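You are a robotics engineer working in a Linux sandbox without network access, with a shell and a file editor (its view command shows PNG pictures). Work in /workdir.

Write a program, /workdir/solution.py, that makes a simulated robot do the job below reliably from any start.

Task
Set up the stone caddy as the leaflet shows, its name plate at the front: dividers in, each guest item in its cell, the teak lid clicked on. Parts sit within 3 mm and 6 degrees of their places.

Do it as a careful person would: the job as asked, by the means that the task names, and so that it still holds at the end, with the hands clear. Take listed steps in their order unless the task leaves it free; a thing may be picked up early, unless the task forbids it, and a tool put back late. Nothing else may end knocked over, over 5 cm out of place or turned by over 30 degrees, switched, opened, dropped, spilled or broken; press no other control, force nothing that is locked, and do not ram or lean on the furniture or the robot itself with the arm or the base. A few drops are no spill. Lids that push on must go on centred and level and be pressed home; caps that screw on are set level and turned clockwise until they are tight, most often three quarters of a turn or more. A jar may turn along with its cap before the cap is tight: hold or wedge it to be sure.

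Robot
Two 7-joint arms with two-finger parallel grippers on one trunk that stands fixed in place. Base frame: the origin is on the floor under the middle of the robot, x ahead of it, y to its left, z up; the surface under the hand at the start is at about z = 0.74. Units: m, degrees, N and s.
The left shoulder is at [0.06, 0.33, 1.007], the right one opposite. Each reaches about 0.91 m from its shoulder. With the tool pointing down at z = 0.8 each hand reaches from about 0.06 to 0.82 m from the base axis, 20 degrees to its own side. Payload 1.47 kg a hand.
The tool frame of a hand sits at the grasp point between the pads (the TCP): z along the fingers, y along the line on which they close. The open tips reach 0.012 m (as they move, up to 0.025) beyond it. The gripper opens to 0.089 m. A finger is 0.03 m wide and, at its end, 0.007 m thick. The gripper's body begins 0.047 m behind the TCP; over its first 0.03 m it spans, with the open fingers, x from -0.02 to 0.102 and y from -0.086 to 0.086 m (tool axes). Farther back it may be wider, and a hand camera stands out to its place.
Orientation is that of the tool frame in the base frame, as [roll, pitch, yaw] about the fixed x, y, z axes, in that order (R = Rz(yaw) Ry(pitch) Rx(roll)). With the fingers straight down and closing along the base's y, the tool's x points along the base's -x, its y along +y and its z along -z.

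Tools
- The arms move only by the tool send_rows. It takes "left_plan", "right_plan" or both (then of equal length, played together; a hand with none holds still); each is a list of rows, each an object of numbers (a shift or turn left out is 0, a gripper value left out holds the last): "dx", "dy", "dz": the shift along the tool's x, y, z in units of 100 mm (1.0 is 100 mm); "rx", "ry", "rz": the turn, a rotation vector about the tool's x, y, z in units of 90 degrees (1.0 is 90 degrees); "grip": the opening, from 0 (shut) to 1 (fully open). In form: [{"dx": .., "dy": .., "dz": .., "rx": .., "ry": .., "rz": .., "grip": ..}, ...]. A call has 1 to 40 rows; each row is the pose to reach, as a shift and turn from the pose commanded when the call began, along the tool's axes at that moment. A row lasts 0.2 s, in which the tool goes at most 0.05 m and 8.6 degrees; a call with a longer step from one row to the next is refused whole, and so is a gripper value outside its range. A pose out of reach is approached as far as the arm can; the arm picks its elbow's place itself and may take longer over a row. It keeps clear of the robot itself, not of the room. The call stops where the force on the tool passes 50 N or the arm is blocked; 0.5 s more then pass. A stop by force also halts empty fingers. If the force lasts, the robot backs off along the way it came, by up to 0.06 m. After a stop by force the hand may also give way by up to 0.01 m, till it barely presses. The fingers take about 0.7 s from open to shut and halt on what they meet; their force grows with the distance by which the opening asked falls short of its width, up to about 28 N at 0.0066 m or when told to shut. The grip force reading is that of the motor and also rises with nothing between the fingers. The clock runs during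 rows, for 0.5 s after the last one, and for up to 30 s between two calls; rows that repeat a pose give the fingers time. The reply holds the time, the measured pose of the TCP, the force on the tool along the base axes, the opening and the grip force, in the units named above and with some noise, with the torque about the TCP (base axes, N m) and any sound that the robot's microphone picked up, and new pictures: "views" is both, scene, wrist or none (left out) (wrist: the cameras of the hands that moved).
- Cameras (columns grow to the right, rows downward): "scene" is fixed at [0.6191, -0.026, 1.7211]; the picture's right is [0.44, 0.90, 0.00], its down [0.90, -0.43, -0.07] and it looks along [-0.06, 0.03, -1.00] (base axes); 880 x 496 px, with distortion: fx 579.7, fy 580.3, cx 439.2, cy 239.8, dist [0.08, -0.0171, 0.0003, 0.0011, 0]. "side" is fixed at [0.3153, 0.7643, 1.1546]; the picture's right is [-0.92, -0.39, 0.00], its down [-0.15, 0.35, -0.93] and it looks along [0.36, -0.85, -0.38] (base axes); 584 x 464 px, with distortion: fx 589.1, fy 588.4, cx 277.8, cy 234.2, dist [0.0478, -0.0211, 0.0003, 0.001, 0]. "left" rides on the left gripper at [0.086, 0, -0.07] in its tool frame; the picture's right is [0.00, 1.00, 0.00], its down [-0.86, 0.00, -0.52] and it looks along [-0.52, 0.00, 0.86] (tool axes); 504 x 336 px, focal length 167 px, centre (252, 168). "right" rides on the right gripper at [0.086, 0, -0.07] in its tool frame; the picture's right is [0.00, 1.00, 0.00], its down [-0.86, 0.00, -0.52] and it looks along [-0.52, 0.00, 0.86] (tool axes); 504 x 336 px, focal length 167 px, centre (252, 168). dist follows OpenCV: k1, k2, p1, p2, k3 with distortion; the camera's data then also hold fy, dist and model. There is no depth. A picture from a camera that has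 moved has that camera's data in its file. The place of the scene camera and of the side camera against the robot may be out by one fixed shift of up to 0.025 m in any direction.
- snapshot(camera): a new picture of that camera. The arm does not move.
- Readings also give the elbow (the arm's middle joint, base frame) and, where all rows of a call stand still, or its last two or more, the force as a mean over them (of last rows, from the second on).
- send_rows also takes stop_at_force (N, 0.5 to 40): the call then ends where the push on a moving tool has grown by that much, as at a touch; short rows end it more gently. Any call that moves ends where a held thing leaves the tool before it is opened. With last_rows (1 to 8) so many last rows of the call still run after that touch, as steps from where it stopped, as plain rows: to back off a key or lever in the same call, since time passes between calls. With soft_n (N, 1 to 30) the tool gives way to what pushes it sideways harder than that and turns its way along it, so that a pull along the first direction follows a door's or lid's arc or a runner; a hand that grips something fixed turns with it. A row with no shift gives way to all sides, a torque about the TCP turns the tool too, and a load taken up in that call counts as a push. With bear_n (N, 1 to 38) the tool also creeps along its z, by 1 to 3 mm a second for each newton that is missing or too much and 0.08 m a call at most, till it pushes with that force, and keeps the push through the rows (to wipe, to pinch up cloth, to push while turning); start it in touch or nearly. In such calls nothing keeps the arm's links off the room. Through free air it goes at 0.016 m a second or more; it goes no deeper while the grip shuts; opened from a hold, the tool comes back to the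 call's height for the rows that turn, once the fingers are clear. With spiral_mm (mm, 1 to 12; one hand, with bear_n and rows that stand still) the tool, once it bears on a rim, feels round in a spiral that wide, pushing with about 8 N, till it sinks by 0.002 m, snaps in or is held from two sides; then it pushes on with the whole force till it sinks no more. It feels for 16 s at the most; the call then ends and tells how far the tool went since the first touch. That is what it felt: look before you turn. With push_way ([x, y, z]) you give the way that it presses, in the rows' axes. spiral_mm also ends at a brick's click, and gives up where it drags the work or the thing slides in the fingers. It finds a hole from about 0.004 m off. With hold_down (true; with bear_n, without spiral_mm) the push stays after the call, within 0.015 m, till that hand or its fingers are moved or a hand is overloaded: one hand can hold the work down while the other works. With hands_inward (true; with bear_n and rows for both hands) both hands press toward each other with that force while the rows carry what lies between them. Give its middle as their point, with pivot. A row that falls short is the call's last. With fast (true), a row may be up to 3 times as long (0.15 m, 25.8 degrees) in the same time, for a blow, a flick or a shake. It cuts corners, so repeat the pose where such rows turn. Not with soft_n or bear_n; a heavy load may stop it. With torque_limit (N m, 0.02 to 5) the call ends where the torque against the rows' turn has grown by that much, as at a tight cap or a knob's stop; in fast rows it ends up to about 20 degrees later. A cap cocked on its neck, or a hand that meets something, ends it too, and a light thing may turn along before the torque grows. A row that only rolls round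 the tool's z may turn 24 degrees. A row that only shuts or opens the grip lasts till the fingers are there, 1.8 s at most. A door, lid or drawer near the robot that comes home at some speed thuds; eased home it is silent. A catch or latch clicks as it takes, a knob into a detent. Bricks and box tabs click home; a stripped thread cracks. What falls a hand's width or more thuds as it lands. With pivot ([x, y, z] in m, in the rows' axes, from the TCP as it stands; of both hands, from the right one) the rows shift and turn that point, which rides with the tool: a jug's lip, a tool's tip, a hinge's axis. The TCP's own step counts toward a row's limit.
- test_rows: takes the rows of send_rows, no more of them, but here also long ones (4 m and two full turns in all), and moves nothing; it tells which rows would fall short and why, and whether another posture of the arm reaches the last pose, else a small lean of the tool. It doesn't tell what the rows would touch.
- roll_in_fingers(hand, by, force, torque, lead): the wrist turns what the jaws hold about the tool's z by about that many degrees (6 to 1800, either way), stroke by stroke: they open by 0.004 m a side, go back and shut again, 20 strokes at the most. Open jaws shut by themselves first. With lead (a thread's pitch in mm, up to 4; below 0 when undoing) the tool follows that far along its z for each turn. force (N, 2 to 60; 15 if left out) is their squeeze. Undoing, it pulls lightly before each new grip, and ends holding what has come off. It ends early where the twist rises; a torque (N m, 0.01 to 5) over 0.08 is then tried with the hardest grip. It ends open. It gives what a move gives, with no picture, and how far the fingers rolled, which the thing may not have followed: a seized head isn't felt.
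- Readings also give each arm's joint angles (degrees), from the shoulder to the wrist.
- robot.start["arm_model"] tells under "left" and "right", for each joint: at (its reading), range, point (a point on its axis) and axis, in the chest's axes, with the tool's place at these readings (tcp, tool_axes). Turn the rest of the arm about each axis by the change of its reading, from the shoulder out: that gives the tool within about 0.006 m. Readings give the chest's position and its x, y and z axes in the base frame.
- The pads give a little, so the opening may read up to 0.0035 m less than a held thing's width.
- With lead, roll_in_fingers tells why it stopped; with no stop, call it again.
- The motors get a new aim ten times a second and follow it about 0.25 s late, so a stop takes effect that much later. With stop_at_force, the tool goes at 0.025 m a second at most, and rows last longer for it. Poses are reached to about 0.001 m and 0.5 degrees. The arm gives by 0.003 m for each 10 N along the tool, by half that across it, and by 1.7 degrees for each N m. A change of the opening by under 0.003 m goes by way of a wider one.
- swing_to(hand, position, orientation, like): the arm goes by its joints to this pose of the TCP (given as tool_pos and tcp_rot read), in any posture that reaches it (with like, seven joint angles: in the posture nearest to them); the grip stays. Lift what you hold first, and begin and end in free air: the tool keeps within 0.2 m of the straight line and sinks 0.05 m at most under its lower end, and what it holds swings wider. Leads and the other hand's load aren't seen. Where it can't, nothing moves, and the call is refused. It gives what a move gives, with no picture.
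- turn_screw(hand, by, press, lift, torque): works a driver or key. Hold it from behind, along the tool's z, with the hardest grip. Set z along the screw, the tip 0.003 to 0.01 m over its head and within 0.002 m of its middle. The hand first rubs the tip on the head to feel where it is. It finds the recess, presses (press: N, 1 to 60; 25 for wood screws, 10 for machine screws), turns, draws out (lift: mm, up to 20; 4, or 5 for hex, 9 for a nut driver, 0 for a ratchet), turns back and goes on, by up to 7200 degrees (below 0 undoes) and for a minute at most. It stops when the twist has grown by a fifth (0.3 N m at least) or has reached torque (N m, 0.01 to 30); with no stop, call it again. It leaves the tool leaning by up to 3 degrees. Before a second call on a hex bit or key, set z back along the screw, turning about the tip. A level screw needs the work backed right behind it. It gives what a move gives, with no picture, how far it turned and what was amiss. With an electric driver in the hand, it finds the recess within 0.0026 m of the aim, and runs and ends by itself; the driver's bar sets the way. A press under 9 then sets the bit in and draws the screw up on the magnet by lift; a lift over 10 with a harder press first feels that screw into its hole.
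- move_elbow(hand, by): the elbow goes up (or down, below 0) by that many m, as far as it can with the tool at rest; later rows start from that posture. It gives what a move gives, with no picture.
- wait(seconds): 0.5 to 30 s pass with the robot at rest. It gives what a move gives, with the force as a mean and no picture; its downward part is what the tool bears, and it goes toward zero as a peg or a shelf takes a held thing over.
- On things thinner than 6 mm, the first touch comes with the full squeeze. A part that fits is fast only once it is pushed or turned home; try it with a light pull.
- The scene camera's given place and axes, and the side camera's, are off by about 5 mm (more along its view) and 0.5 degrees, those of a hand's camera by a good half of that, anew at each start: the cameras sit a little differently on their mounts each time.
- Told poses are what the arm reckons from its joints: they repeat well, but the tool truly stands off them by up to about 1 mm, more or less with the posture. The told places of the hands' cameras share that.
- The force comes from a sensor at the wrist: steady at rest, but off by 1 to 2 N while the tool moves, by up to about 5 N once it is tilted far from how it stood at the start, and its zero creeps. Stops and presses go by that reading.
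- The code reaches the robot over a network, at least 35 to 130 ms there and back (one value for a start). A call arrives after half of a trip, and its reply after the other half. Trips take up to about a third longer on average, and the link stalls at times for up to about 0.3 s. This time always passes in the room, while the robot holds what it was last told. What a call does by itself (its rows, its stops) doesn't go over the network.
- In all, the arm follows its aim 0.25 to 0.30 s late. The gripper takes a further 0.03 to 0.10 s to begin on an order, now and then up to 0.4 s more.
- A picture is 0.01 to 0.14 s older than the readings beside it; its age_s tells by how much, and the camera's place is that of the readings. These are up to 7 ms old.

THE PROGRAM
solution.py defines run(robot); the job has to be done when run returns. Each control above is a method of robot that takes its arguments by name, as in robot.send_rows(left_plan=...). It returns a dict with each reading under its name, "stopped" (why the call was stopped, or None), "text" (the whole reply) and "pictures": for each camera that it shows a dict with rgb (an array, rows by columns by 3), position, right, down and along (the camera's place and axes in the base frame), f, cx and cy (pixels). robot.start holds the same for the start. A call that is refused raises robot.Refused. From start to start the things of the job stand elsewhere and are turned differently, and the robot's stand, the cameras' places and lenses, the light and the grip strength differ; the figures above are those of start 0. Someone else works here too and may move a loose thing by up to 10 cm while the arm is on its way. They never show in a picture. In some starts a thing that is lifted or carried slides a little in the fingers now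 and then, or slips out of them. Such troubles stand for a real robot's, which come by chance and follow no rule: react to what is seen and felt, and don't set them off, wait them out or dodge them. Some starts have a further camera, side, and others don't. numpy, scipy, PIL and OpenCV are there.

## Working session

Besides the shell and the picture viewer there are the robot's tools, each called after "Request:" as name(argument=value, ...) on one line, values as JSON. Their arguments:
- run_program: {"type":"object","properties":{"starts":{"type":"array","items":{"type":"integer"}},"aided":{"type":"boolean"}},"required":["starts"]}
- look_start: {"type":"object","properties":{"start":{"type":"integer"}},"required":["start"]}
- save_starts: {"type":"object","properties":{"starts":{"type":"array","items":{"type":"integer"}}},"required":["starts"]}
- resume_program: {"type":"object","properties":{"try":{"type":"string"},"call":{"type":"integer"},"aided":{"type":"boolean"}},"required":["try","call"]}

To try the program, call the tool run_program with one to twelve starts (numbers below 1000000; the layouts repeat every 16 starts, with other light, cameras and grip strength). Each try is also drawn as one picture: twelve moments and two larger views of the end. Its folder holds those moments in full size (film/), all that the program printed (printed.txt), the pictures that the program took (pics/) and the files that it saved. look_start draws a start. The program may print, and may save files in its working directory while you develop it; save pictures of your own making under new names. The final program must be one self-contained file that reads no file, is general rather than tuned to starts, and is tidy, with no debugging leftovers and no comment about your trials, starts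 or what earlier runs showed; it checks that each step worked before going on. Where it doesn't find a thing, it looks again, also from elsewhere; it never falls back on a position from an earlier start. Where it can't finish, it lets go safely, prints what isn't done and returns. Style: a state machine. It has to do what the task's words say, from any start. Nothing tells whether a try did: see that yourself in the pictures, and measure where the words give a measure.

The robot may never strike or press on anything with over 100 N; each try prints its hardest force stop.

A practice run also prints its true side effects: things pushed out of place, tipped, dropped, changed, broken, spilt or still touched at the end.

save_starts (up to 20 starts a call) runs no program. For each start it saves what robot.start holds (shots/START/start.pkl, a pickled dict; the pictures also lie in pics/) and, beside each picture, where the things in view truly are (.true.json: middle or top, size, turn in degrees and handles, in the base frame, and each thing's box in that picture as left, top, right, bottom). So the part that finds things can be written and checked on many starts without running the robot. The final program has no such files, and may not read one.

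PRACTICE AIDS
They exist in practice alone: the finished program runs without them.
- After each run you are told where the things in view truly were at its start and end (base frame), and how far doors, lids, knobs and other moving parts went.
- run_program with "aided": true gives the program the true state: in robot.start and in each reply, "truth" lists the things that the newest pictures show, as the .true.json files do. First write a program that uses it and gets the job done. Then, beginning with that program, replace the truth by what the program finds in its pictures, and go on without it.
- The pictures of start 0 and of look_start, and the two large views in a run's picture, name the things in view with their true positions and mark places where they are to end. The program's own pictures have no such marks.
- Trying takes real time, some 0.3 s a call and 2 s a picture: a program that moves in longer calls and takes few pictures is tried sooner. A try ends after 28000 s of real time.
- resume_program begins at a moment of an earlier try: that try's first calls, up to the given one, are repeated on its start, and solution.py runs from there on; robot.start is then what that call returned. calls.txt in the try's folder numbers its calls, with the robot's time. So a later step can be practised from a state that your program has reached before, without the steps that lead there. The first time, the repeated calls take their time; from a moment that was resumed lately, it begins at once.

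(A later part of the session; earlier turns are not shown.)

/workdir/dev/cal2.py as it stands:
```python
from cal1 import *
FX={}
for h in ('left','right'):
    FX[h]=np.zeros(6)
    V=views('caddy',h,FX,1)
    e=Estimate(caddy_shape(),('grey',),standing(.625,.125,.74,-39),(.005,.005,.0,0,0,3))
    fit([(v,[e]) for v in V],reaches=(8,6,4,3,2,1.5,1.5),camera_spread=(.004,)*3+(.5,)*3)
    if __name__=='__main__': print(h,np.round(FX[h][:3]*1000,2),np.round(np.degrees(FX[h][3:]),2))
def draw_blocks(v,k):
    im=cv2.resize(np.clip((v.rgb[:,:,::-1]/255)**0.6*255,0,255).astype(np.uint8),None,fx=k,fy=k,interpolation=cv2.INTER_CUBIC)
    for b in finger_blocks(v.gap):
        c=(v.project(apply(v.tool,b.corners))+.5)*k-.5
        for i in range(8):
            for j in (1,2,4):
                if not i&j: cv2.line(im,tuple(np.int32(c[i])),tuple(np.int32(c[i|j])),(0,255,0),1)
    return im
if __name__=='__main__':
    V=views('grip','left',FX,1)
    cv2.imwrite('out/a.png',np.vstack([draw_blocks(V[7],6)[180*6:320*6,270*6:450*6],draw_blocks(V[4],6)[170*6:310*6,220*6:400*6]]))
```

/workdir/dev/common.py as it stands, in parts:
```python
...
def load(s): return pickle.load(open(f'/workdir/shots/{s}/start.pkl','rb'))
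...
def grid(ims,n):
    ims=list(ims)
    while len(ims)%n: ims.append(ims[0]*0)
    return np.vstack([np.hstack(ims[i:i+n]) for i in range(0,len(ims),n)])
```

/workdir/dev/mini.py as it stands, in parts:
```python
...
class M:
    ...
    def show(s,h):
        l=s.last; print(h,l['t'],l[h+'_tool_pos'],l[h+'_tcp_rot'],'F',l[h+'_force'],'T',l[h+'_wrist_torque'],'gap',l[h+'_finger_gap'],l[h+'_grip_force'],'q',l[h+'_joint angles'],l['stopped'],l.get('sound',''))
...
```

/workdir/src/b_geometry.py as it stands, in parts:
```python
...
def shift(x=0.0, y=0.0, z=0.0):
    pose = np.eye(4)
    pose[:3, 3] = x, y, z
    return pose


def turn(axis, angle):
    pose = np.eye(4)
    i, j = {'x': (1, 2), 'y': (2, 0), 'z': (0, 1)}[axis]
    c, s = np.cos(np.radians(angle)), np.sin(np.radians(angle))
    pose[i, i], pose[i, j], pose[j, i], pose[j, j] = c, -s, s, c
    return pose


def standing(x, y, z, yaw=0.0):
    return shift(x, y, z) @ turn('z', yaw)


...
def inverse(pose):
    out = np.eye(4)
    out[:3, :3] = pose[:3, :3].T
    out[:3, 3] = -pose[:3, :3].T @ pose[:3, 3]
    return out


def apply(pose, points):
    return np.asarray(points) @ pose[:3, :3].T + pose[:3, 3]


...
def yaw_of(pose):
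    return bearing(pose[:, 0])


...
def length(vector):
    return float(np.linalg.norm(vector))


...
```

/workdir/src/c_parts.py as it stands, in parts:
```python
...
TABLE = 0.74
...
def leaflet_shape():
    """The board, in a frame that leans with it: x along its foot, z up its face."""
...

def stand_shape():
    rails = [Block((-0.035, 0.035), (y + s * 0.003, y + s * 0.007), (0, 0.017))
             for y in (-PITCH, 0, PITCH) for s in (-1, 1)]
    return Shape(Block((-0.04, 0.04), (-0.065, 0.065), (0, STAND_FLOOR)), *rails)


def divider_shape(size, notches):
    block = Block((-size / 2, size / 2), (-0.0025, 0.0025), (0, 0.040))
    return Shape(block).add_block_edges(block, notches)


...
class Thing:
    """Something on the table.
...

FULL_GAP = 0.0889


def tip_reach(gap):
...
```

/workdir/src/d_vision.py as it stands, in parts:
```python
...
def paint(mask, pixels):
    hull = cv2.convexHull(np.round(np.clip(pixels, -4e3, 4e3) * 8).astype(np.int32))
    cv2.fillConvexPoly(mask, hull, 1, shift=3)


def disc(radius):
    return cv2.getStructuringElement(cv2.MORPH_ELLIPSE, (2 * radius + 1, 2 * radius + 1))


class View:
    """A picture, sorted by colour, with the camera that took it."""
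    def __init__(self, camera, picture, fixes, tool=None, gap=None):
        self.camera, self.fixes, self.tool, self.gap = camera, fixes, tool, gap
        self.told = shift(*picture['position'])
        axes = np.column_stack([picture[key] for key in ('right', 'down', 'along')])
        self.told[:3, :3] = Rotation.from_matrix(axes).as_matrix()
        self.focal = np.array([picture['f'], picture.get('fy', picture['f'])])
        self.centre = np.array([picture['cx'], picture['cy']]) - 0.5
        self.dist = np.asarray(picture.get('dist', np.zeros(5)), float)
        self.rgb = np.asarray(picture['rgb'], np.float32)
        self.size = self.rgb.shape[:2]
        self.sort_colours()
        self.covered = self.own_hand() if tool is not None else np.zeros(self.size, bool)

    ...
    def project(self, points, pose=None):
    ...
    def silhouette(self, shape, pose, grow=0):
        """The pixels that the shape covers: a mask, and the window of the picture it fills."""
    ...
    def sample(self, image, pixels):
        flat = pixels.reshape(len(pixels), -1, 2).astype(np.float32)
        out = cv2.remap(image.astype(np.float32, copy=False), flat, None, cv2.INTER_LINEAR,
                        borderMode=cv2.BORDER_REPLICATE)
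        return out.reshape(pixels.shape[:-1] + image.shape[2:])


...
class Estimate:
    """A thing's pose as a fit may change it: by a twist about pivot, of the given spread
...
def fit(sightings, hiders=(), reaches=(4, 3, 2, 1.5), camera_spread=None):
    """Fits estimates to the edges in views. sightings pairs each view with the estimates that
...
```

```bash
cd /workdir && cat dev/lib.py dev/common.py dev/mini.py dev/t2.py dev/e4.py dev/cal1.py
```

```text
import glob,pickle,json
exec(''.join(open(f).read() for f in sorted(glob.glob('/workdir/src/[a-y]_*.py'))))
from common import load,truth,grid
def told_tool(d,h):
    T=shift(*d[h+'_tool_pos']);T[:3,:3]=Rotation.from_euler('xyz',d[h+'_tcp_rot'],degrees=True).as_matrix();return T
def overlay(view,matches,k=3,box=None,extra=()):
    im=cv2.resize(view.rgb[:,:,::-1].astype(np.uint8),None,fx=k,fy=k,interpolation=cv2.INTER_CUBIC)
    allp=[]
    for v,e,pts,pix,nrm in matches:
        if v is not view: continue
        pose=e.frame(v)@e.pose
        P=e.shape.edges(apply(inverse(pose),v.pose[:3,3]))[0]
        for q in v.project(apply(pose,P)): cv2.circle(im,tuple(np.int32(np.round((q+.5)*k-.5))),1,(0,0,255),-1)
        if len(pts)==0: continue
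        miss=((v.project(apply(pose,pts))-pix)*nrm).sum(1)
        for q,m in zip(pix,miss): cv2.circle(im,tuple(np.int32(np.round((q+.5)*k-.5))),1,(0,255,0) if abs(m)<.8 else (0,255,255),-1)
        if e.colours!=('finger',): allp.append(pix)
    if box and allp:
        c=(np.vstack(allp).min(0)+np.vstack(allp).max(0))/2*k
        im=cv2.warpAffine(im,np.array([[1,0,-int(c[0]-box/2)],[0,1,-int(c[1]-box/2)]],float),(box,box))
    return im
def misses(matches):
    return [((v.project(apply(e.frame(v)@e.pose,pts))-pix)*nrm).sum(1) for v,e,pts,pix,nrm in matches]
import pickle,cv2,numpy as np,json,glob
def load(s): return pickle.load(open(f'/workdir/shots/{s}/start.pkl','rb'))
def truth(s):
    out={}
    for f in glob.glob(f'/workdir/shots/{s}/pics/*.true.json'):
        for t in json.load(open(f))['things']:
            out[(t['name'],tuple(t['centre']))]=t
    return sorted(out.values(),key=lambda t:t['name'])
def proj(p,P):
    P=np.asarray(P,float)-np.asarray(p['position'])
    x=P@np.asarray(p['right']);y=P@np.asarray(p['down']);z=P@np.asarray(p['along'])
    x=x/z;y=y/z
    if 'dist' in p:
        k1,k2,p1,p2,k3=p['dist'];r=x*x+y*y;g=1+k1*r+k2*r*r+k3*r**3
        x,y=x*g+2*p1*x*y+p2*(r+2*x*x),y*g+p1*(r+2*y*y)+2*p2*x*y
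    return np.stack([p['cx']+p['f']*x,p['cy']+p.get('fy',p['f'])*y],-1)
def crop(p,P,r,k):
    u,v=proj(p,P); M=np.array([[k,0,-(u-r)*k],[0,k,-(v-r)*k]])
    return cv2.warpAffine(p['rgb'][:,:,::-1].copy(),M,(int(2*r*k),int(2*r*k)),flags=cv2.INTER_CUBIC)
def grid(ims,n):
    ims=list(ims)
    while len(ims)%n: ims.append(ims[0]*0)
    return np.vstack([np.hstack(ims[i:i+n]) for i in range(0,len(ims),n)])
import numpy as np, cv2, pickle, os, time
from scipy.spatial.transform import Rotation as Rot
def toolR(yaw,tilt=0):
    # yaw: bearing of the camera side (tool x) in degrees; tilt: fingers lean toward the camera side
    return (Rot.from_euler('z',yaw,degrees=True)*Rot.from_euler('x',180,degrees=True)*Rot.from_euler('y',tilt,degrees=True)).as_matrix()
class M:
    def __init__(s,robot):
        s.r=robot; s.last=robot.start; s.shots=[]
    def pose(s,h):
        return np.array(s.last[h+'_tool_pos']),Rot.from_euler('xyz',s.last[h+'_tcp_rot'],degrees=True).as_matrix()
    def rows(s,h,p,R,step=0.04,grip=None,turn=None,astep=8):
        p0,R0=s.pose(h)
        if R is None: R=R0
        d=R0.T@(np.array(p)-p0); w=Rot.from_matrix(R0.T@R).as_rotvec()
        n=int(max(1,np.ceil(np.linalg.norm(d)/step),np.ceil(np.degrees(np.linalg.norm(w))/astep)))
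        rows=[]
        for i in range(1,n+1):
            a=d*i/n*10;b=w*i/n/(np.pi/2)
            r=dict(dx=a[0],dy=a[1],dz=a[2],rx=b[0],ry=b[1],rz=b[2])
            r={k:float(v) for k,v in r.items()}
            if grip is not None: r['grip']=grip
            rows.append(r)
        return rows
    def go(s,h,p,R=None,step=0.04,grip=None,astep=8,**k):
        s.last=s.r.send_rows(**{h+'_plan':s.rows(h,p,R,step,grip,astep=astep)},**k)
        s.show(h); return s.last
    def grip(s,h,g):
        s.last=s.r.send_rows(**{h+'_plan':[{'grip':g}]}); s.show(h)
    def show(s,h):
        l=s.last; print(h,l['t'],l[h+'_tool_pos'],l[h+'_tcp_rot'],'F',l[h+'_force'],'T',l[h+'_wrist_torque'],'gap',l[h+'_finger_gap'],l[h+'_grip_force'],'q',l[h+'_joint angles'],l['stopped'],l.get('sound',''))
    def snap(s,c):
        r=s.r.snapshot(camera=c); s.shots.append(r); return r
    def save(s): pickle.dump(s.shots,open('shots.pkl','wb'))
SH={'left':np.array([0.06,0.33,1.007]),'right':np.array([0.06,-0.33,1.007])}
def wrap(a): return (a+180)%360-180
def az(h,p): return np.degrees(np.arctan2(p[1]-SH[h][1],p[0]-SH[h][0]))
def travel(m,h,p,yaw,tilt=0,grip=None,hold=2,**k):
    p0,R0=m.pose(h); p=np.array(p,float)
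    y0=np.degrees(np.arctan2(R0[1,1],R0[0,1]))+90
    t0=np.degrees(np.arctan2(R0[2,0],-R0[2,2]))
    r0=wrap(y0-az(h,p0)); q7=m.last[h+'_joint angles'][6]*(1 if h=='left' else -1)
    r0=q7+wrap(r0-q7)
    dy=wrap(yaw-az(h,p))+az(h,p)-r0-az(h,p0)
    n=int(max(1,np.ceil(np.linalg.norm(p-p0)/0.045),np.ceil(np.hypot(dy,tilt-t0)/8)))
    poses=[(p0+(p-p0)*i/n,toolR(y0+dy*i/n,t0+(tilt-t0)*i/n)) for i in list(range(1,n+1))+[n]*hold]
    while poses:
        rows=[]
        for a,R in poses[:40]:
            d=R0.T@(a-p0)*10; w=Rot.from_matrix(R0.T@R).as_rotvec()/(np.pi/2)
            r=dict(zip(('dx','dy','dz','rx','ry','rz'),map(float,[*d,*w])))
            if grip is not None: r['grip']=grip
            rows.append(r)
        m.last=m.r.send_rows(**{h+'_plan':rows},**k)
        if m.last['stopped']: print(m.last['stopped']); break
        p0,R0=poses[:40][-1]; poses=poses[40:]
    m.show(h)
def shot(m,h,tag):
    r=m.snap(h); r['tag']=tag; r['state']={k:v for k,v in m.last.items() if k not in('pictures','text')}
from lib import *
import time,sys
NM={'shampoo':'guest shampoo bottle','body lotion':'guest body lotion bottle','shower gel':'guest shower gel bottle','bath salts':'bath salts box','shower cap':'shower cap box','cotton jar':'cotton jar','teak lid':'teak lid','long divider':'long divider','first short divider':'short divider','second short divider':'short divider','caddy':'stone caddy'}
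ims=[]
for s in range(16):
    t0=time.time()
    d=load(s);T=truth(s); v=View('scene',d['pictures']['scene'],{'scene':np.zeros(6)})
    leaf=Thing('leaflet',leaflet_shape(),('grey',),{'upright':(turn('x',-35),360)})
    cad=Thing('caddy',caddy_shape(),('grey',),{'upright':(np.eye(4),180)})
    known=[];out=[];off=0
    im=v.rgb[:,:,::-1].astype(np.uint8).copy()
    for th in [leaf,cad]+make_parts():
        m,pose,rest=Search(v,th,known).anywhere(th.rests)
        if pose is None: out.append(th.name[:5]+' NONE'); continue
        th.pose,th.rest=pose,rest
        e=measure(v,th,pose,known); th.pose=e.pose
        if m>0.5: known.append(th)
        mask,win=v.silhouette(th.shape,th.pose); full=np.zeros(v.size,np.uint8); full[win]=mask
        cv2.drawContours(im,cv2.findContours(full,0,1)[0],-1,(0,255,0) if m>.5 else (0,0,255),1)
        if th is leaf: out.append('leaf %.2f %.2f %s %d'%(m,e.share,np.round(th.pose[:2,3],2),yaw_of(th.pose))); continue
        if th is cad:
            t=[t for t in T if t['name']=='stone caddy'][0]; c=Estimate(cad.shape,cad.colours,standing(*t['centre'][:2],TABLE,t['yaw']),np.zeros(6))
            off=th.middle-t['centre']; v.fixes['scene'][:3]=-v.told[:3,:3].T@off
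            fit([(v,[c])],camera_spread=(.02,.02,.015,.5,.5,.5)); th.pose=c.pose
            leaf.pose=Search(v,leaf,[]).climb(leaf.pose,1)
            out.append('cad %.2f %.2f %s'%(m,e.share,np.round(off[:2]*1000))); continue
        t=min([t for t in T if t['name']==NM[th.name]],key=lambda t:length(th.middle-t['centre']))
        out.append('%s%s %.2f/%.1f %.0f%s'%(th.name[:3],'!' if rest!='upright' else '',m,e.share,length(th.middle-t['centre'])*1000,' %.0fd'%wrap(yaw_of(th.pose)-t['yaw'],th.period) if th.period else ''))
    print(s,'%.1fs'%(time.time()-t0),' | '.join(out)); ims.append(im)
cv2.imwrite('out/a.png',grid([ims[i] for i in (2,6,8,15)],2))
def run(robot):
    m=M(robot); T={t['name']:t for t in robot.start['truth']}
    travel(m,'right',[0.27,-0.42,1.0],-60+130); travel(m,'left',[0.27,0.42,1.0],60-130); shot(m,'scene','scene'); shot(m,'side','side')
    print([t for t in m.shots[-1]['truth'] if t['name'] in('leaflet','soap box')])
    c=T['stone caddy']['centre']
    for h in ('left',):
        for yaw,z,t in ((-129,.84,0),(-84,.87,0),(-39,.84,0),(6,.88,10),(51,.84,0),(100,.86,0),(51,.92,0),(-39,.92,20)):
            travel(m,h,[c[0],c[1],0.9],yaw,t,hold=0); travel(m,h,[c[0],c[1],z],yaw,t); shot(m,h,'caddy')
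    h='left'
    for g in (0,.057,.13,.3,.42,.6,.8,1):
        m.grip(h,g); shot(m,h,'grip')
    c=T['divider stand']['centre']
    for yaw,z,d in ((-86,.83,0),(-130,.84,0),(-150,.84,-.03),(-40,.84,0),(4,.83,0.02),(50,.83,0),(94,.83,0),(140,.83,-.04)):
        travel(m,h,[c[0]+d,c[1],0.88],yaw,hold=0); travel(m,h,[c[0]+d,c[1],z],yaw); shot(m,h,'stand')
    c=T['guest shampoo bottle']['centre']
    for yaw,z in ((90,.87),(0,.87),(-90,.87),(-170,.87)):
        travel(m,h,[c[0],c[1],0.9],yaw,hold=0); travel(m,h,[c[0],c[1],z],yaw); shot(m,h,'yellow')
    travel(m,h,[c[0],c[1],0.835],-170); shot(m,h,'yellow')
    travel(m,h,[c[0],c[1],0.95],-170)
    travel(m,'left',[0.27,0.42,1.0],60-130)
    h='right'
    for n,z in (('cotton jar',.81),('teak lid',.775),('shower cap box',.82)):
        c=T[n]['centre']
        for yaw in (-60,10,80,150):
            travel(m,h,[c[0],c[1],0.9],yaw,hold=0); travel(m,h,[c[0],c[1],0.85],yaw); shot(m,h,n)
            if n!='teak lid' or yaw==150: travel(m,h,[c[0],c[1],z],yaw); shot(m,h,n)
            travel(m,h,[c[0],c[1],0.9],yaw,hold=0)
    for yaw,z in ((150,.86),(90,.88),(30,.86),(-40,.88)):
        travel(m,h,[0.57,0.09,z],yaw); shot(m,h,'caddy')
    m.save()
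from lib import *
import time
from scipy.optimize import least_squares
S=pickle.load(open('/workdir/runs/006_start0/shots.pkl','rb'))
MOUNT=shift(0.086,0,-0.07); MOUNT[:3,:3]=np.column_stack([(0,1,0),(-0.856,0,-0.517),(-0.517,0,0.856)])
MOUNT[:3,:3]=Rotation.from_matrix(MOUNT[:3,:3]).as_matrix()
def views(tag,h,fixes,mode=0):
    out=[]
    for s in S:
        if s['tag']==tag and h in s['pictures']:
            d=s['state']; v=View(h,s['pictures'][h],fixes,told_tool(d,h),d[h+'_finger_gap'])
            if mode: v.told=v.tool@MOUNT
            out.append(v)
    return out
if __name__=='__main__':
  for mode in (0,1):
   for h in ('left','right'):
    fixes={h:np.zeros(6)}
    V=views('caddy',h,fixes,mode)
    e=Estimate(caddy_shape(),('grey',),standing(.625,.125,.74,-39),(.005,.005,.003,0,0,3))
    t=time.time()
    M=fit([(v,[e]) for v in V],reaches=(8,6,4,3,2,1.5,1.5),camera_spread=(.004,)*3+(.5,)*3)
    print(mode,h,'t',round(time.time()-t,2),'pose',np.round(e.pose[:3,3]*1000,2),round(yaw_of(e.pose),2),'fix',np.round(fixes[h][:3]*1000,2),np.round(np.degrees(fixes[h][3:]),2),e.matched,e.sought,[round(float(np.sqrt(np.mean(np.minimum(m**2,1)))),2) for m in misses(M)])
    for v in V:
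        e2=Estimate(e.shape,e.colours,e.pose,(.005,.005,.003,1,1,3)); M2=fit([(v,[e2])],reaches=(2,1.5))
        print('   ',np.round(e2.change[:3]*1000,2),np.round(np.degrees(e2.change[3:]),2),e2.matched,e2.sought,round(float(np.sqrt(np.mean(np.minimum(misses(M2)[0]**2,1)))),2))
    if mode==0 and h=='left': cv2.imwrite('out/a.png',grid([overlay(v,M,2.5,640) for v in V[:4]],2))
```

View /workdir/start0/pics/000_scene.png

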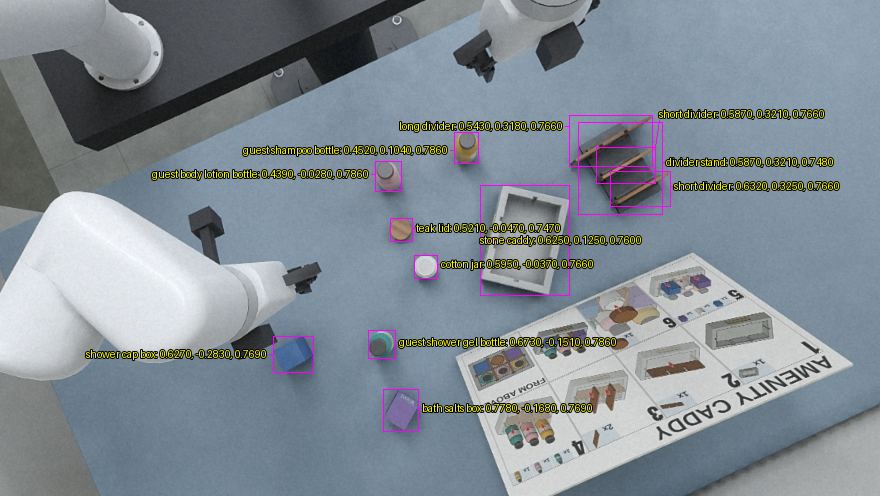

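```bash
cd /workdir && cat dev/cal3.py && ls runs/006_start0 runs/006_start0/pics | head -100 && cat shots/0/pics/*scene*.true.json | head -c 5000
```

```text
from cal2 import *
from scipy.optimize import minimize
def tune(V,maker,p0,cols,pose,hiders=(),spread=(.004,.004,0,0,0,0),names=None):
    p=np.array(p0,float)
    e=Estimate(maker(*p),cols,pose,spread); fit([(v,[e]) for v in V],hiders,reaches=(5,3,2)); pose=e.pose
    def cost(p):
        e=Estimate(maker(*p),cols,pose,spread); M=fit([(v,[e]) for v in V],hiders,reaches=(2,1.5))
        m=np.concatenate(misses(M)); return (np.minimum(m**2,1).sum()+(e.sought-len(m))*1.0)/e.sought,e,M
    best=cost(p)[0]
    for step in (0.001,0.0005,0.00025):
        for rep in range(2):
            for i in range(len(p)):
                for s in (-1,1):
                    while True:
                        q=p.copy();q[i]+=s*step;c=cost(q)[0]
                        if c<best-1e-3: best,p=c,q
                        else: break
    c,e,M=cost(p); print(maker.__name__,np.round(p*1000,2),round(c,3),np.round(e.pose[:3,3]*1000,1),round(yaw_of(e.pose),1),e.matched,e.sought)
    return [overlay(v,M,4,400) for v in V]
ims=[]
ims+=tune(views('yellow','left',FX,1),bottle_shape,[.018,.066,.0115,.078,.092],('yellow','grey','dark'),standing(.452,.104,.74))[1:]
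ims+=tune(views('cotton jar','right',FX,1),jar_shape,[.018,.045,.015,.053],('grey',),standing(.585,.037,.74))[::2]
ims+=tune(views('teak lid','right',FX,1),lid_shape,[.018,.014],('wood',),standing(.521,-.047,.74))[3:]
ims+=tune(views('shower cap box','right',FX,1),carton_shape,[.0185,.058],('blue',),standing(.627,-.283,.74,92),spread=(.004,.004,0,0,0,3))[1:5:2]
tune(views('caddy','left',FX,1),lambda a,b,c,d:caddy_shape((a,b),(c,d)),[.077,.0545,.065,.0425],('grey',),standing(.625,.125,.74,-39),spread=(.004,.004,0,0,0,3))
cv2.imwrite('out/a.png',grid(ims,4))
V=views('stand','left',FX,1)
LG=divider_shape(.137,{1:(-.0225,.0225)});SD=divider_shape(.092,{-1:(0,)})
E=[Estimate(s,('wood',),standing(x,y,.746,-86),(.003,.003,.001,2,.3,2)) for s,x,y in ((LG,.543,.318),(SD,.587,.321),(SD,.632,.325))]
rails=[(Shape(Block((-.035,.035),(-.007,.007),(-.006,.009))),e.pose) for e in E]
M=fit([(v,E) for v in V],rails,reaches=(4,3,2,1.5))
for e in E: print(np.round(e.pose[:3,3]*1000,2),np.round(np.degrees(e.change[3:]),2),e.matched,e.sought)
for v in V:
    E2=[Estimate(e.shape,e.colours,e.pose,(.003,.003,.0003,1,1,2)) for e in E]; fit([(v,E2)],rails,reaches=(2,1.5))
    print([(np.round(e.change[:2]*1000,1).tolist(),round(np.degrees(e.change[5]),2),e.matched,e.sought) for e in E2])
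cv2.imwrite('out/b.png',grid([overlay(v,M,3,600) for v in (V[0],V[1],V[4],V[5])],2))
runs/006_start0:
calls.txt
film
film.png
pics
printed.txt
shots.pkl
solution.py

runs/006_start0/pics:
000_left.json
000_left.png
000_right.json
000_right.png
000_scene.json
000_scene.png
000_side.json
000_side.png
004_scene.json
004_scene.png
005_side.json
005_side.png
008_left.json
008_left.png
012_left.json
012_left.png
015_left.json
015_left.png
019_left.json
019_left.png
022_left.json
022_left.png
026_left.json
026_left.png
029_left.json
029_left.png
033_left.json
033_left.png
035_left.json
035_left.png
037_left.json
037_left.png
040_left.json
040_left.png
042_left.json
042_left.png
044_left.json
044_left.png
046_left.json
046_left.png
048_left.json
048_left.png
051_left.json
051_left.png
054_left.json
054_left.png
058_left.json
058_left.png
061_left.json
061_left.png
065_left.json
065_left.png
068_left.json
068_left.png
072_left.json
072_left.png
075_left.json
075_left.png
079_left.json
079_left.png
082_left.json
082_left.png
086_left.json
086_left.png
090_left.json
090_left.png
093_left.json
093_left.png
096_left.json
096_left.png
103_right.json
103_right.png
105_right.json
105_right.png
110_right.json
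110_right.png
112_right.json
112_right.png
117_right.json
117_right.png
119_right.json
119_right.png
124_right.json
124_right.png
126_right.json
126_right.png
131_right.json
131_right.png
135_right.json
135_right.png
{"time_s": 0.0, "things": [{"name": "stone caddy", "centre": [0.625, 0.125, 0.76], "size": [0.154, 0.109, 0.04], "yaw": -39.0, "tilt": 0, "foot_top_z": [0.74, 0.78], "box": [480, 185, 569, 295]}, {"name": "long divider", "centre": [0.543, 0.318, 0.766], "size": [0.137, 0.005, 0.04], "yaw": -86.0, "tilt": 0, "foot_top_z": [0.746, 0.786], "box": [569, 115, 652, 166]}, {"name": "short divider", "centre": [0.587, 0.321, 0.766], "size": [0.092, 0.005, 0.04], "yaw": -86.0, "tilt": 0, "foot_top_z": [0.746, 0.786], "box": [596, 147, 655, 183]}, {"name": "short divider", "centre": [0.632, 0.325, 0.766], "size": [0.092, 0.005, 0.04], "yaw": -86.0, "tilt": 0, "foot_top_z": [0.746, 0.786], "box": [610, 171, 670, 206]}, {"name": "guest shampoo bottle", "centre": [0.452, 0.104, 0.786], "size": [0.036, 0.036, 0.092], "yaw": -179.0, "tilt": 0, "foot_top_z": [0.74, 0.832], "box": [454, 132, 478, 163]}, {"name": "guest body lotion bottle", "centre": [0.439, -0.028, 0.786], "size": [0.036, 0.036, 0.092], "yaw": -90.0, "tilt": 0, "foot_top_z": [0.74, 0.832], "box": [375, 161, 401, 191]}, {"name": "guest shower gel bottle", "centre": [0.673, -0.151, 0.786], "size": [0.036, 0.036, 0.092], "yaw": 167.0, "tilt": 0, "foot_top_z": [0.74, 0.832], "box": [368, 330, 395, 358]}, {"name": "bath salts box", "centre": [0.778, -0.168, 0.769], "size": [0.037, 0.037, 0.058], "yaw": -146.0, "tilt": 0, "foot_top_z": [0.74, 0.798], "box": [383, 389, 418, 431]}, {"name": "shower cap box", "centre": [0.627, -0.283, 0.769], "size": [0.037, 0.037, 0.058], "yaw": 92.0, "tilt": 0, "foot_top_z": [0.74,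 0.798], "box": [273, 336, 313, 372]}, {"name": "cotton jar", "centre": [0.595, -0.037, 0.766], "size": [0.036, 0.036, 0.053], "yaw": -38.0, "tilt": 0, "foot_top_z": [0.74, 0.793], "box": [414, 255, 437, 278]}, {"name": "teak lid", "centre": [0.521, -0.047, 0.747], "size": [0.036, 0.036, 0.014], "yaw": 37.0, "tilt": 0, "foot_top_z": [0.74, 0.754], "box": [390, 218, 412, 241]}, {"name": "divider stand", "centre": [0.587, 0.321, 0.748], "size": [0.08, 0.13, 0.017], "yaw": -86.0, "tilt": 0, "foot_top_z": [0.74, 0.757], "box": [578, 122, 662, 214]}]}
```

```bash
cd /workdir/dev && cat > m2.py <<'E'
from lib import *
ims=[]
for s in range(16):
    d=load(s); im=d['pictures']['scene']['rgb'][:,:,::-1].copy()
    im=cv2.resize(im,(495,280),interpolation=cv2.INTER_AREA); cv2.putText(im,str(s),(5,20),0,.7,(0,0,255),2); ims.append(im)
    print(s,d['pictures']['scene']['rgb'].shape,np.round(d['pictures']['scene']['position'],2),'side' in d['pictures'])
cv2.imwrite('out/a.png',grid(ims,4))
E
python m2.py
```

```text
0 (496, 880, 3) [ 0.62 -0.03  1.72] True
1 (496, 880, 3) [0.4  0.09 1.71] True
2 (496, 880, 3) [ 0.36 -0.2   1.75] True
3 (496, 880, 3) [ 0.54 -0.08  1.7 ] True
4 (496, 880, 3) [ 0.41 -0.11  1.72] True
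5 (496, 880, 3) [ 0.36 -0.15  1.78] True
6 (496, 880, 3) [0.37 0.19 1.66] True
7 (496, 880, 3) [0.6  0.1  1.79] True
8 (496, 880, 3) [0.24 0.   1.75] True
9 (496, 880, 3) [0.32 0.4  1.83] True
10 (496, 880, 3) [0.45 0.04 1.77] True
11 (496, 880, 3) [ 0.5  -0.1   1.79] True
12 (496, 880, 3) [0.62 0.05 1.78] True
13 (496, 880, 3) [0.69 0.14 1.76] True
14 (496, 880, 3) [0.39 0.23 1.72] True
15 (496, 880, 3) [0.92 0.08 2.22] True
```

View /workdir/dev/out/a.png

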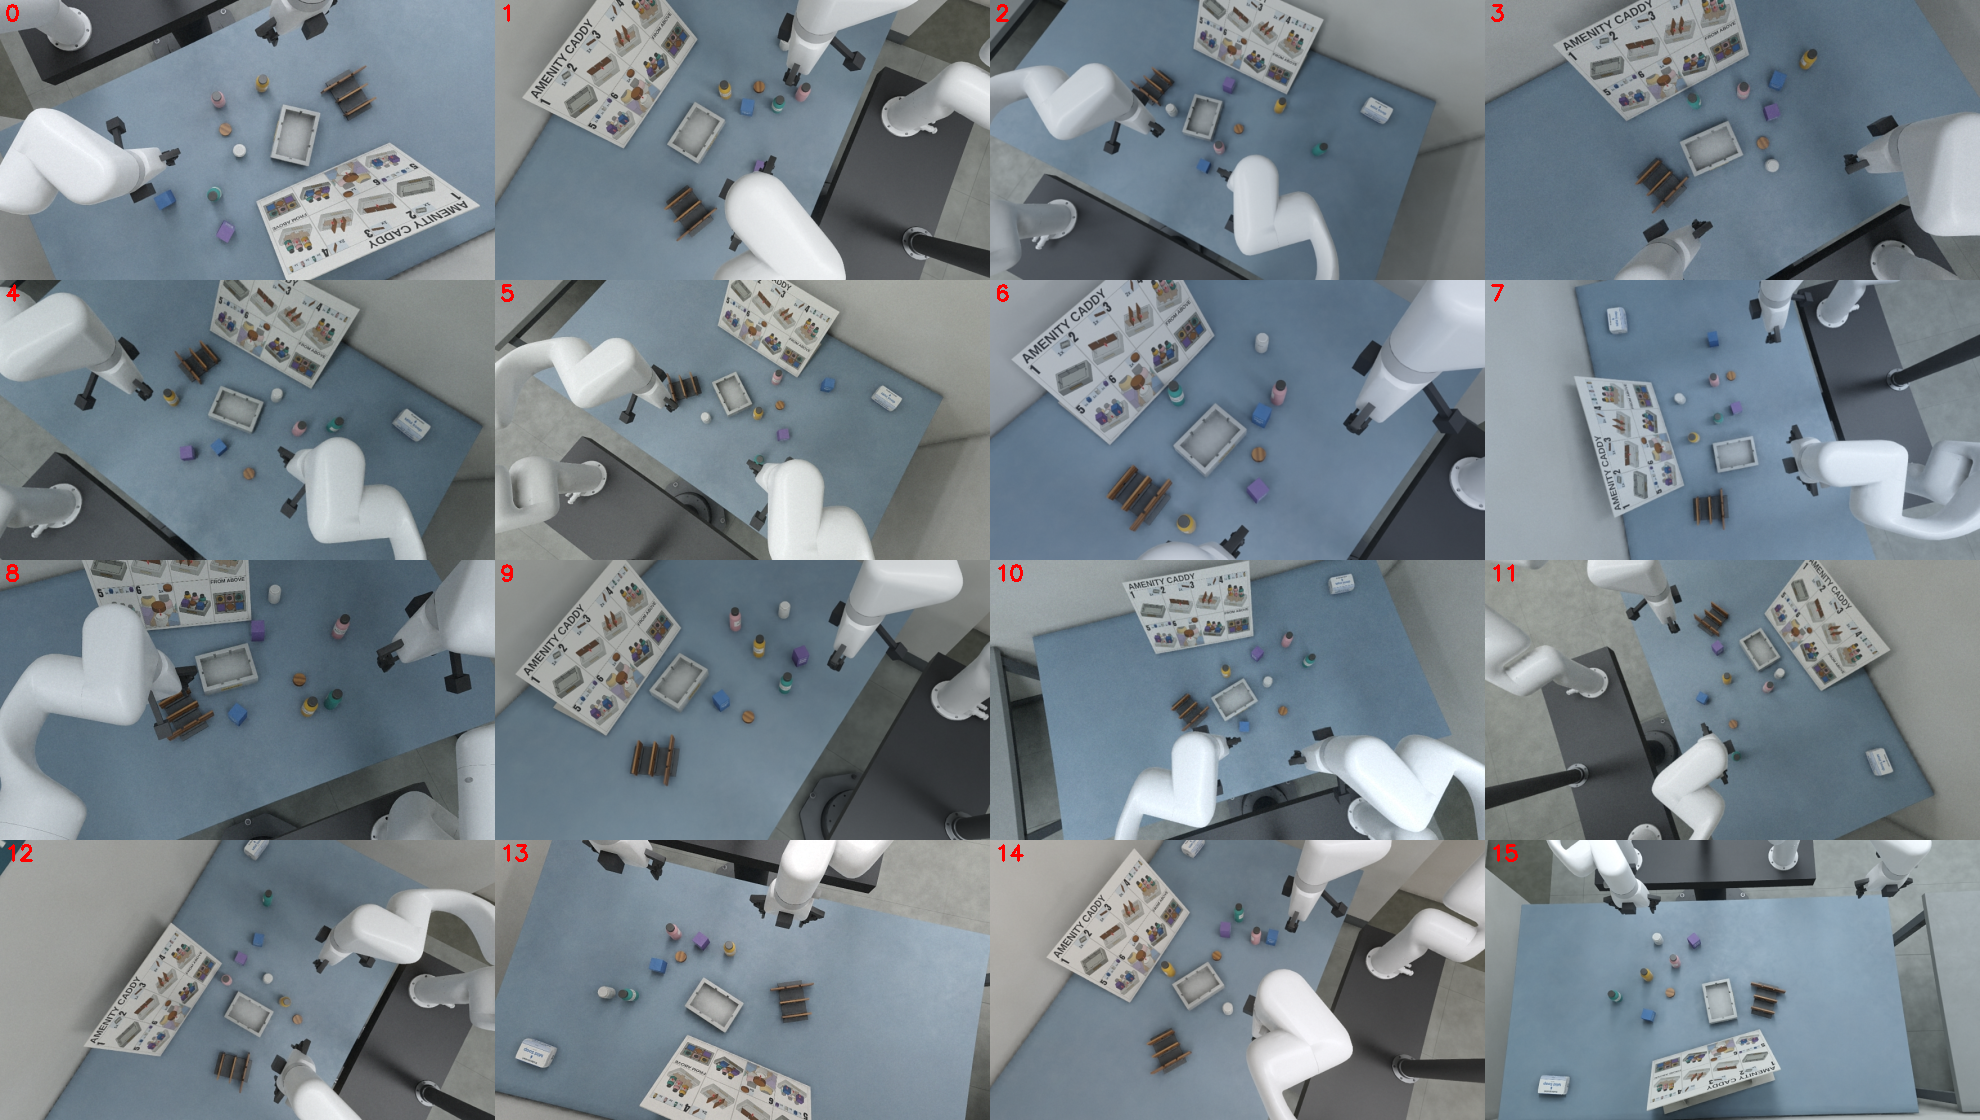

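```bash
cd /workdir && python - <<'E'
import re
p='src/c_parts.py'; s=open(p).read()
a=s.index('def stand_shape'); b=s.index('def divider_shape')
s=s[:a]+s[b:]
open(p,'w').write(s)
p='src/d_vision.py'; s=open(p).read()
s=s.replace("""        self.told = shift(*picture['position'])
""","""        self.told = shift(*(picture['position'] if tool is None else apply(tool, CAMERA_MOUNT)))
""")
open(p,'w').write(s)
p='src/c_parts.py'; s=open(p).read()
s=s.replace("FULL_GAP = 0.0889\n","FULL_GAP = 0.0889\nCAMERA_MOUNT = (0.086, 0.0, -0.07)\n")
open(p,'w').write(s)
E
cat > src/e_search.py <<'E'


CELL = 0.003
GROUND = np.stack(np.meshgrid(np.arange(0.2, 1.1, CELL), np.arange(-0.66, 0.66, CELL),
                              indexing='ij'), axis=-1)


def seen_from_above(view, image, z):
    """The image, laid onto the level z as a map over GROUND; 0 outside the picture."""
    points = np.dstack([GROUND, np.full(GROUND.shape[:2], z)])
    pixels = view.project(points)
    ahead = apply(inverse(view.pose), points)[..., 2] > 0.02
    return view.sample(image, pixels) * (view.inside(pixels, 0) & ahead)


def find_leaflet(view, leaflet):
    """The leaflet stands where a band of its width is not table, with table before and beside."""
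    board = ~view.masks['table'] & ~view.covered
    board = cv2.blur(board.astype(np.float32), (3, 3))
    half, lie = leaflet.shape.high[0], leaflet.rests['upright'][0]
    across, up = np.linspace(-half + 0.01, half - 0.01, 14), np.linspace(0.01, 0.09, 5)
    inside = ([(x, 0, 0.01) for x in across], [(s * (half - 0.01), 0, z) for z in up for s in (-1, 1)])
    outside = ([(x, -0.008, -0.008) for x in across], *([(s * (half + 0.012), 0, z) for z in up]
                                                        for s in (-1, 1)))
    spots = GROUND[GROUND[:, 0, 0] > 0.55][::2, ::2].reshape(-1, 2)
    spots = np.c_[spots, np.full(len(spots), TABLE)]
    spots = spots[np.abs(view.sample(cv2.blur(board, (15, 15)), view.project(spots)[None])[0] - 0.5) < 0.4]
    best = 0.0, None
    for yaw in range(-135, -44, 2):
        def cover(points):
            pixels = view.project(spots[None] + apply(turn('z', yaw) @ lie, points)[:, None])
            return view.sample(board, pixels).mean(0)

        scores = np.min([cover(p) for p in inside], 0) - np.mean([cover(p) for p in outside], 0)
        if scores.max() > best[0]:
            best = scores.max(), standing(*spots[scores.argmax()], yaw) @ lie
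    return best


class Search:
    """Looks for one thing in one view by its colours; others are things whose place is known."""

    def __init__(self, view, thing, others):
        self.view, self.thing = view, thing
        self.own = view.masks[thing.colours[0]] & ~view.covered
        self.weights = np.where(self.own, 1.0, -1.0).astype(np.float32)
        for colour in thing.colours[1:]:
            self.weights[view.masks[colour]] = 0.25
        self.blind = view.covered.copy()
        for other in others:
            mask, window = view.silhouette(other.shape, other.pose, 2)
            self.blind[window] |= mask & (thing.colours[0] in other.colours or ~self.own[window])
        self.own &= ~self.blind
        self.weights[self.blind] = 0

    def overlap(self, pose):
        mask, window = self.view.silhouette(self.thing.shape, pose)
        return float(self.weights[window][mask].sum())

    def merit(self, pose):
        """Near 1 where the thing's colours fill its outline and don't spill over it; None
        where too little of it would show."""
        wide, window = self.view.silhouette(self.thing.shape, pose, 5)
        mask = cv2.erode(wide.astype(np.uint8), disc(5)) > 0
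        ring = wide & ~(cv2.dilate(mask.astype(np.uint8), disc(1)) > 0) & ~self.blind[window]
        shown = mask & ~self.blind[window]
        if shown.sum() < max(15, 0.25 * mask.sum()):
            return None
        own = self.own[window]
        filled = (self.weights[window][shown] > 0).mean() * min(1, 4 * own[shown].mean())
        return float(filled - (own[ring].mean() if ring.any() else 0))

    def climb(self, pose, turns, stride=0.008):
        """The pose nearby that covers the thing's colours best."""
        shape, best = self.thing.shape, self.overlap(pose)
        while stride > 0.0007:
            middle = shift(*apply(pose, shape.middle))
            angle = np.degrees(stride / length(shape.high - shape.middle))
            steps = [shift(stride), shift(0, stride)]
            steps += [middle @ turn('z', angle) @ inverse(middle)] * bool(turns)
            trials = [step @ pose for step in steps] + [inverse(step) @ pose for step in steps]
            scores = [self.overlap(trial) for trial in trials]
            if max(scores) > best:
                best, pose = max(scores), trials[int(np.argmax(scores))]
            else:
                stride /= 2
        return pose

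    def stencil(self, pose):
        """A filter for the map: the thing's footprint, less a ring round it."""
        corners = apply(pose, self.thing.shape.corners)[:, :2]
        half = int(np.abs(corners).max() / CELL) + 7
        mask = np.zeros((2 * half + 1,) * 2, np.uint8)
        paint(mask, corners[:, ::-1] / CELL + half)
        ring = cv2.dilate(mask, disc(6)) - cv2.dilate(mask, disc(1))
        return (mask / mask.sum() - ring / ring.sum()).astype(np.float32)

    def anywhere(self, rests, level=TABLE):
        """The places where the thing may be, each with its merit, its pose and its rest."""
        found = []
        for rest in rests:
            lie, period = self.thing.rests[rest]
            corners = apply(lie, self.thing.shape.corners)
            chart = seen_from_above(self.view, self.own, level + 0.6 * corners[:, 2].max())
            yaws = np.arange(0, min(max(period, 1), 180), 10 if np.ptp(corners) > 0.09 else 22.5)
            replies = np.array([cv2.filter2D(chart, -1, self.stencil(turn('z', yaw) @ lie))
                                for yaw in yaws])
            strongest = replies.max(0)
            for _ in range(3):
                cell = np.unravel_index(strongest.argmax(), strongest.shape)
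                if strongest[cell] < max(0.12, 0.5 * replies.max()):
                    break
                strongest[np.linalg.norm(GROUND - GROUND[cell], axis=-1) < 0.03] = 0
                yaw = yaws[replies[(slice(None), *cell)].argmax()]
                for flip in (0, 180) if period == 360 else (0,):
                    pose = self.climb(standing(*GROUND[cell], level, yaw + flip) @ lie, period)
                    found.append((self.merit(pose) or 0.0, pose, rest))
        return found


def measure(view, thing, pose, others, reaches=(3, 2, 1.5)):
    """Fits a thing that rests on a level to its edges in the view."""
    turns = 4 * bool(thing.rests[thing.rest][1])
    estimate = Estimate(thing.shape, thing.colours, pose, (0.004, 0.004, 0.0003, 0, 0, turns))
    fit([(view, [estimate])], [(other.shape, other.pose) for other in others], reaches)
    return estimate
E
cd dev && cat > t3.py <<'E'
from lib import *
import time
ims=[]
for s in range(16):
    t0=time.time()
    d=load(s); v=View('scene',d['pictures']['scene'],{'scene':np.zeros(6)})
    leaf=Thing('leaflet',leaflet_shape(),('grey',),{'upright':(turn('x',-35),360)})
    m,pose=find_leaflet(v,leaf)
    e=measure(v,leaf,pose,[],(4,3,2))
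    print(s,'%.1fs'%(time.time()-t0),round(m,2),np.round(pose[:2,3],3),round(yaw_of(pose)),np.round(e.pose[:2,3],3),round(yaw_of(e.pose),1),round(e.share,2))
    im=v.rgb[:,:,::-1].astype(np.uint8).copy()
    mask,win=v.silhouette(leaf.shape,e.pose); full=np.zeros(v.size,np.uint8); full[win]=mask
    cv2.drawContours(im,cv2.findContours(full,0,1)[0],-1,(0,0,255),2)
    ims.append(cv2.resize(im,(440,248),interpolation=cv2.INTER_AREA))
cv2.imwrite('out/a.png',grid(ims,4))
E
python t3.py
```

```text
0 1.4s 0.93 [0.749 0.162] -91 [0.751 0.164] -92.2 0.81
1 1.2s 0.99 [ 0.767 -0.096] -97 [ 0.769 -0.102] -96.1 0.8
2 2.0s 0.99 [0.833 0.03 ] -91 [0.833 0.036] -91.8 0.85
3 1.3s 1.0 [ 0.791 -0.072] -91 [ 0.795 -0.071] -91.3 0.6
4 2.4s 0.99 [0.809 0.12 ] -87 [0.811 0.126] -86.5 0.85
5 2.7s 0.8 [0.857 0.108] -91 [0.863 0.116] -92.4 0.71
6 1.0s 0.97 [ 0.815 -0.024] -87 [ 0.819 -0.028] -87.6 0.8
7 1.5s 0.99 [ 0.827 -0.03 ] -85 [ 0.831 -0.036] -85.0 0.63
8 1.7s 0.62 [0.809 0.006] -105 [0.811 0.   ] -103.8 0.63
9 0.9s 0.94 [0.869 0.138] -83 [0.876 0.137] -82.7 0.76
10 2.0s 1.0 [0.863 0.06 ] -95 [0.867 0.058] -95.0 0.76
11 2.0s 0.89 [0.893 0.138] -77 [0.895 0.136] -79.7 0.78
12 1.9s 0.85 [0.797 0.186] -93 [0.797 0.179] -93.1 0.76
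13 2.0s 0.94 [0.833 0.192] -97 [0.833 0.196] -97.6 0.72
14 1.3s 0.97 [ 0.827 -0.006] -93 [ 0.827 -0.012] -93.1 0.84
15 1.6s 0.96 [ 0.839 -0.018] -75 [ 0.838 -0.014] -75.5 0.72
```

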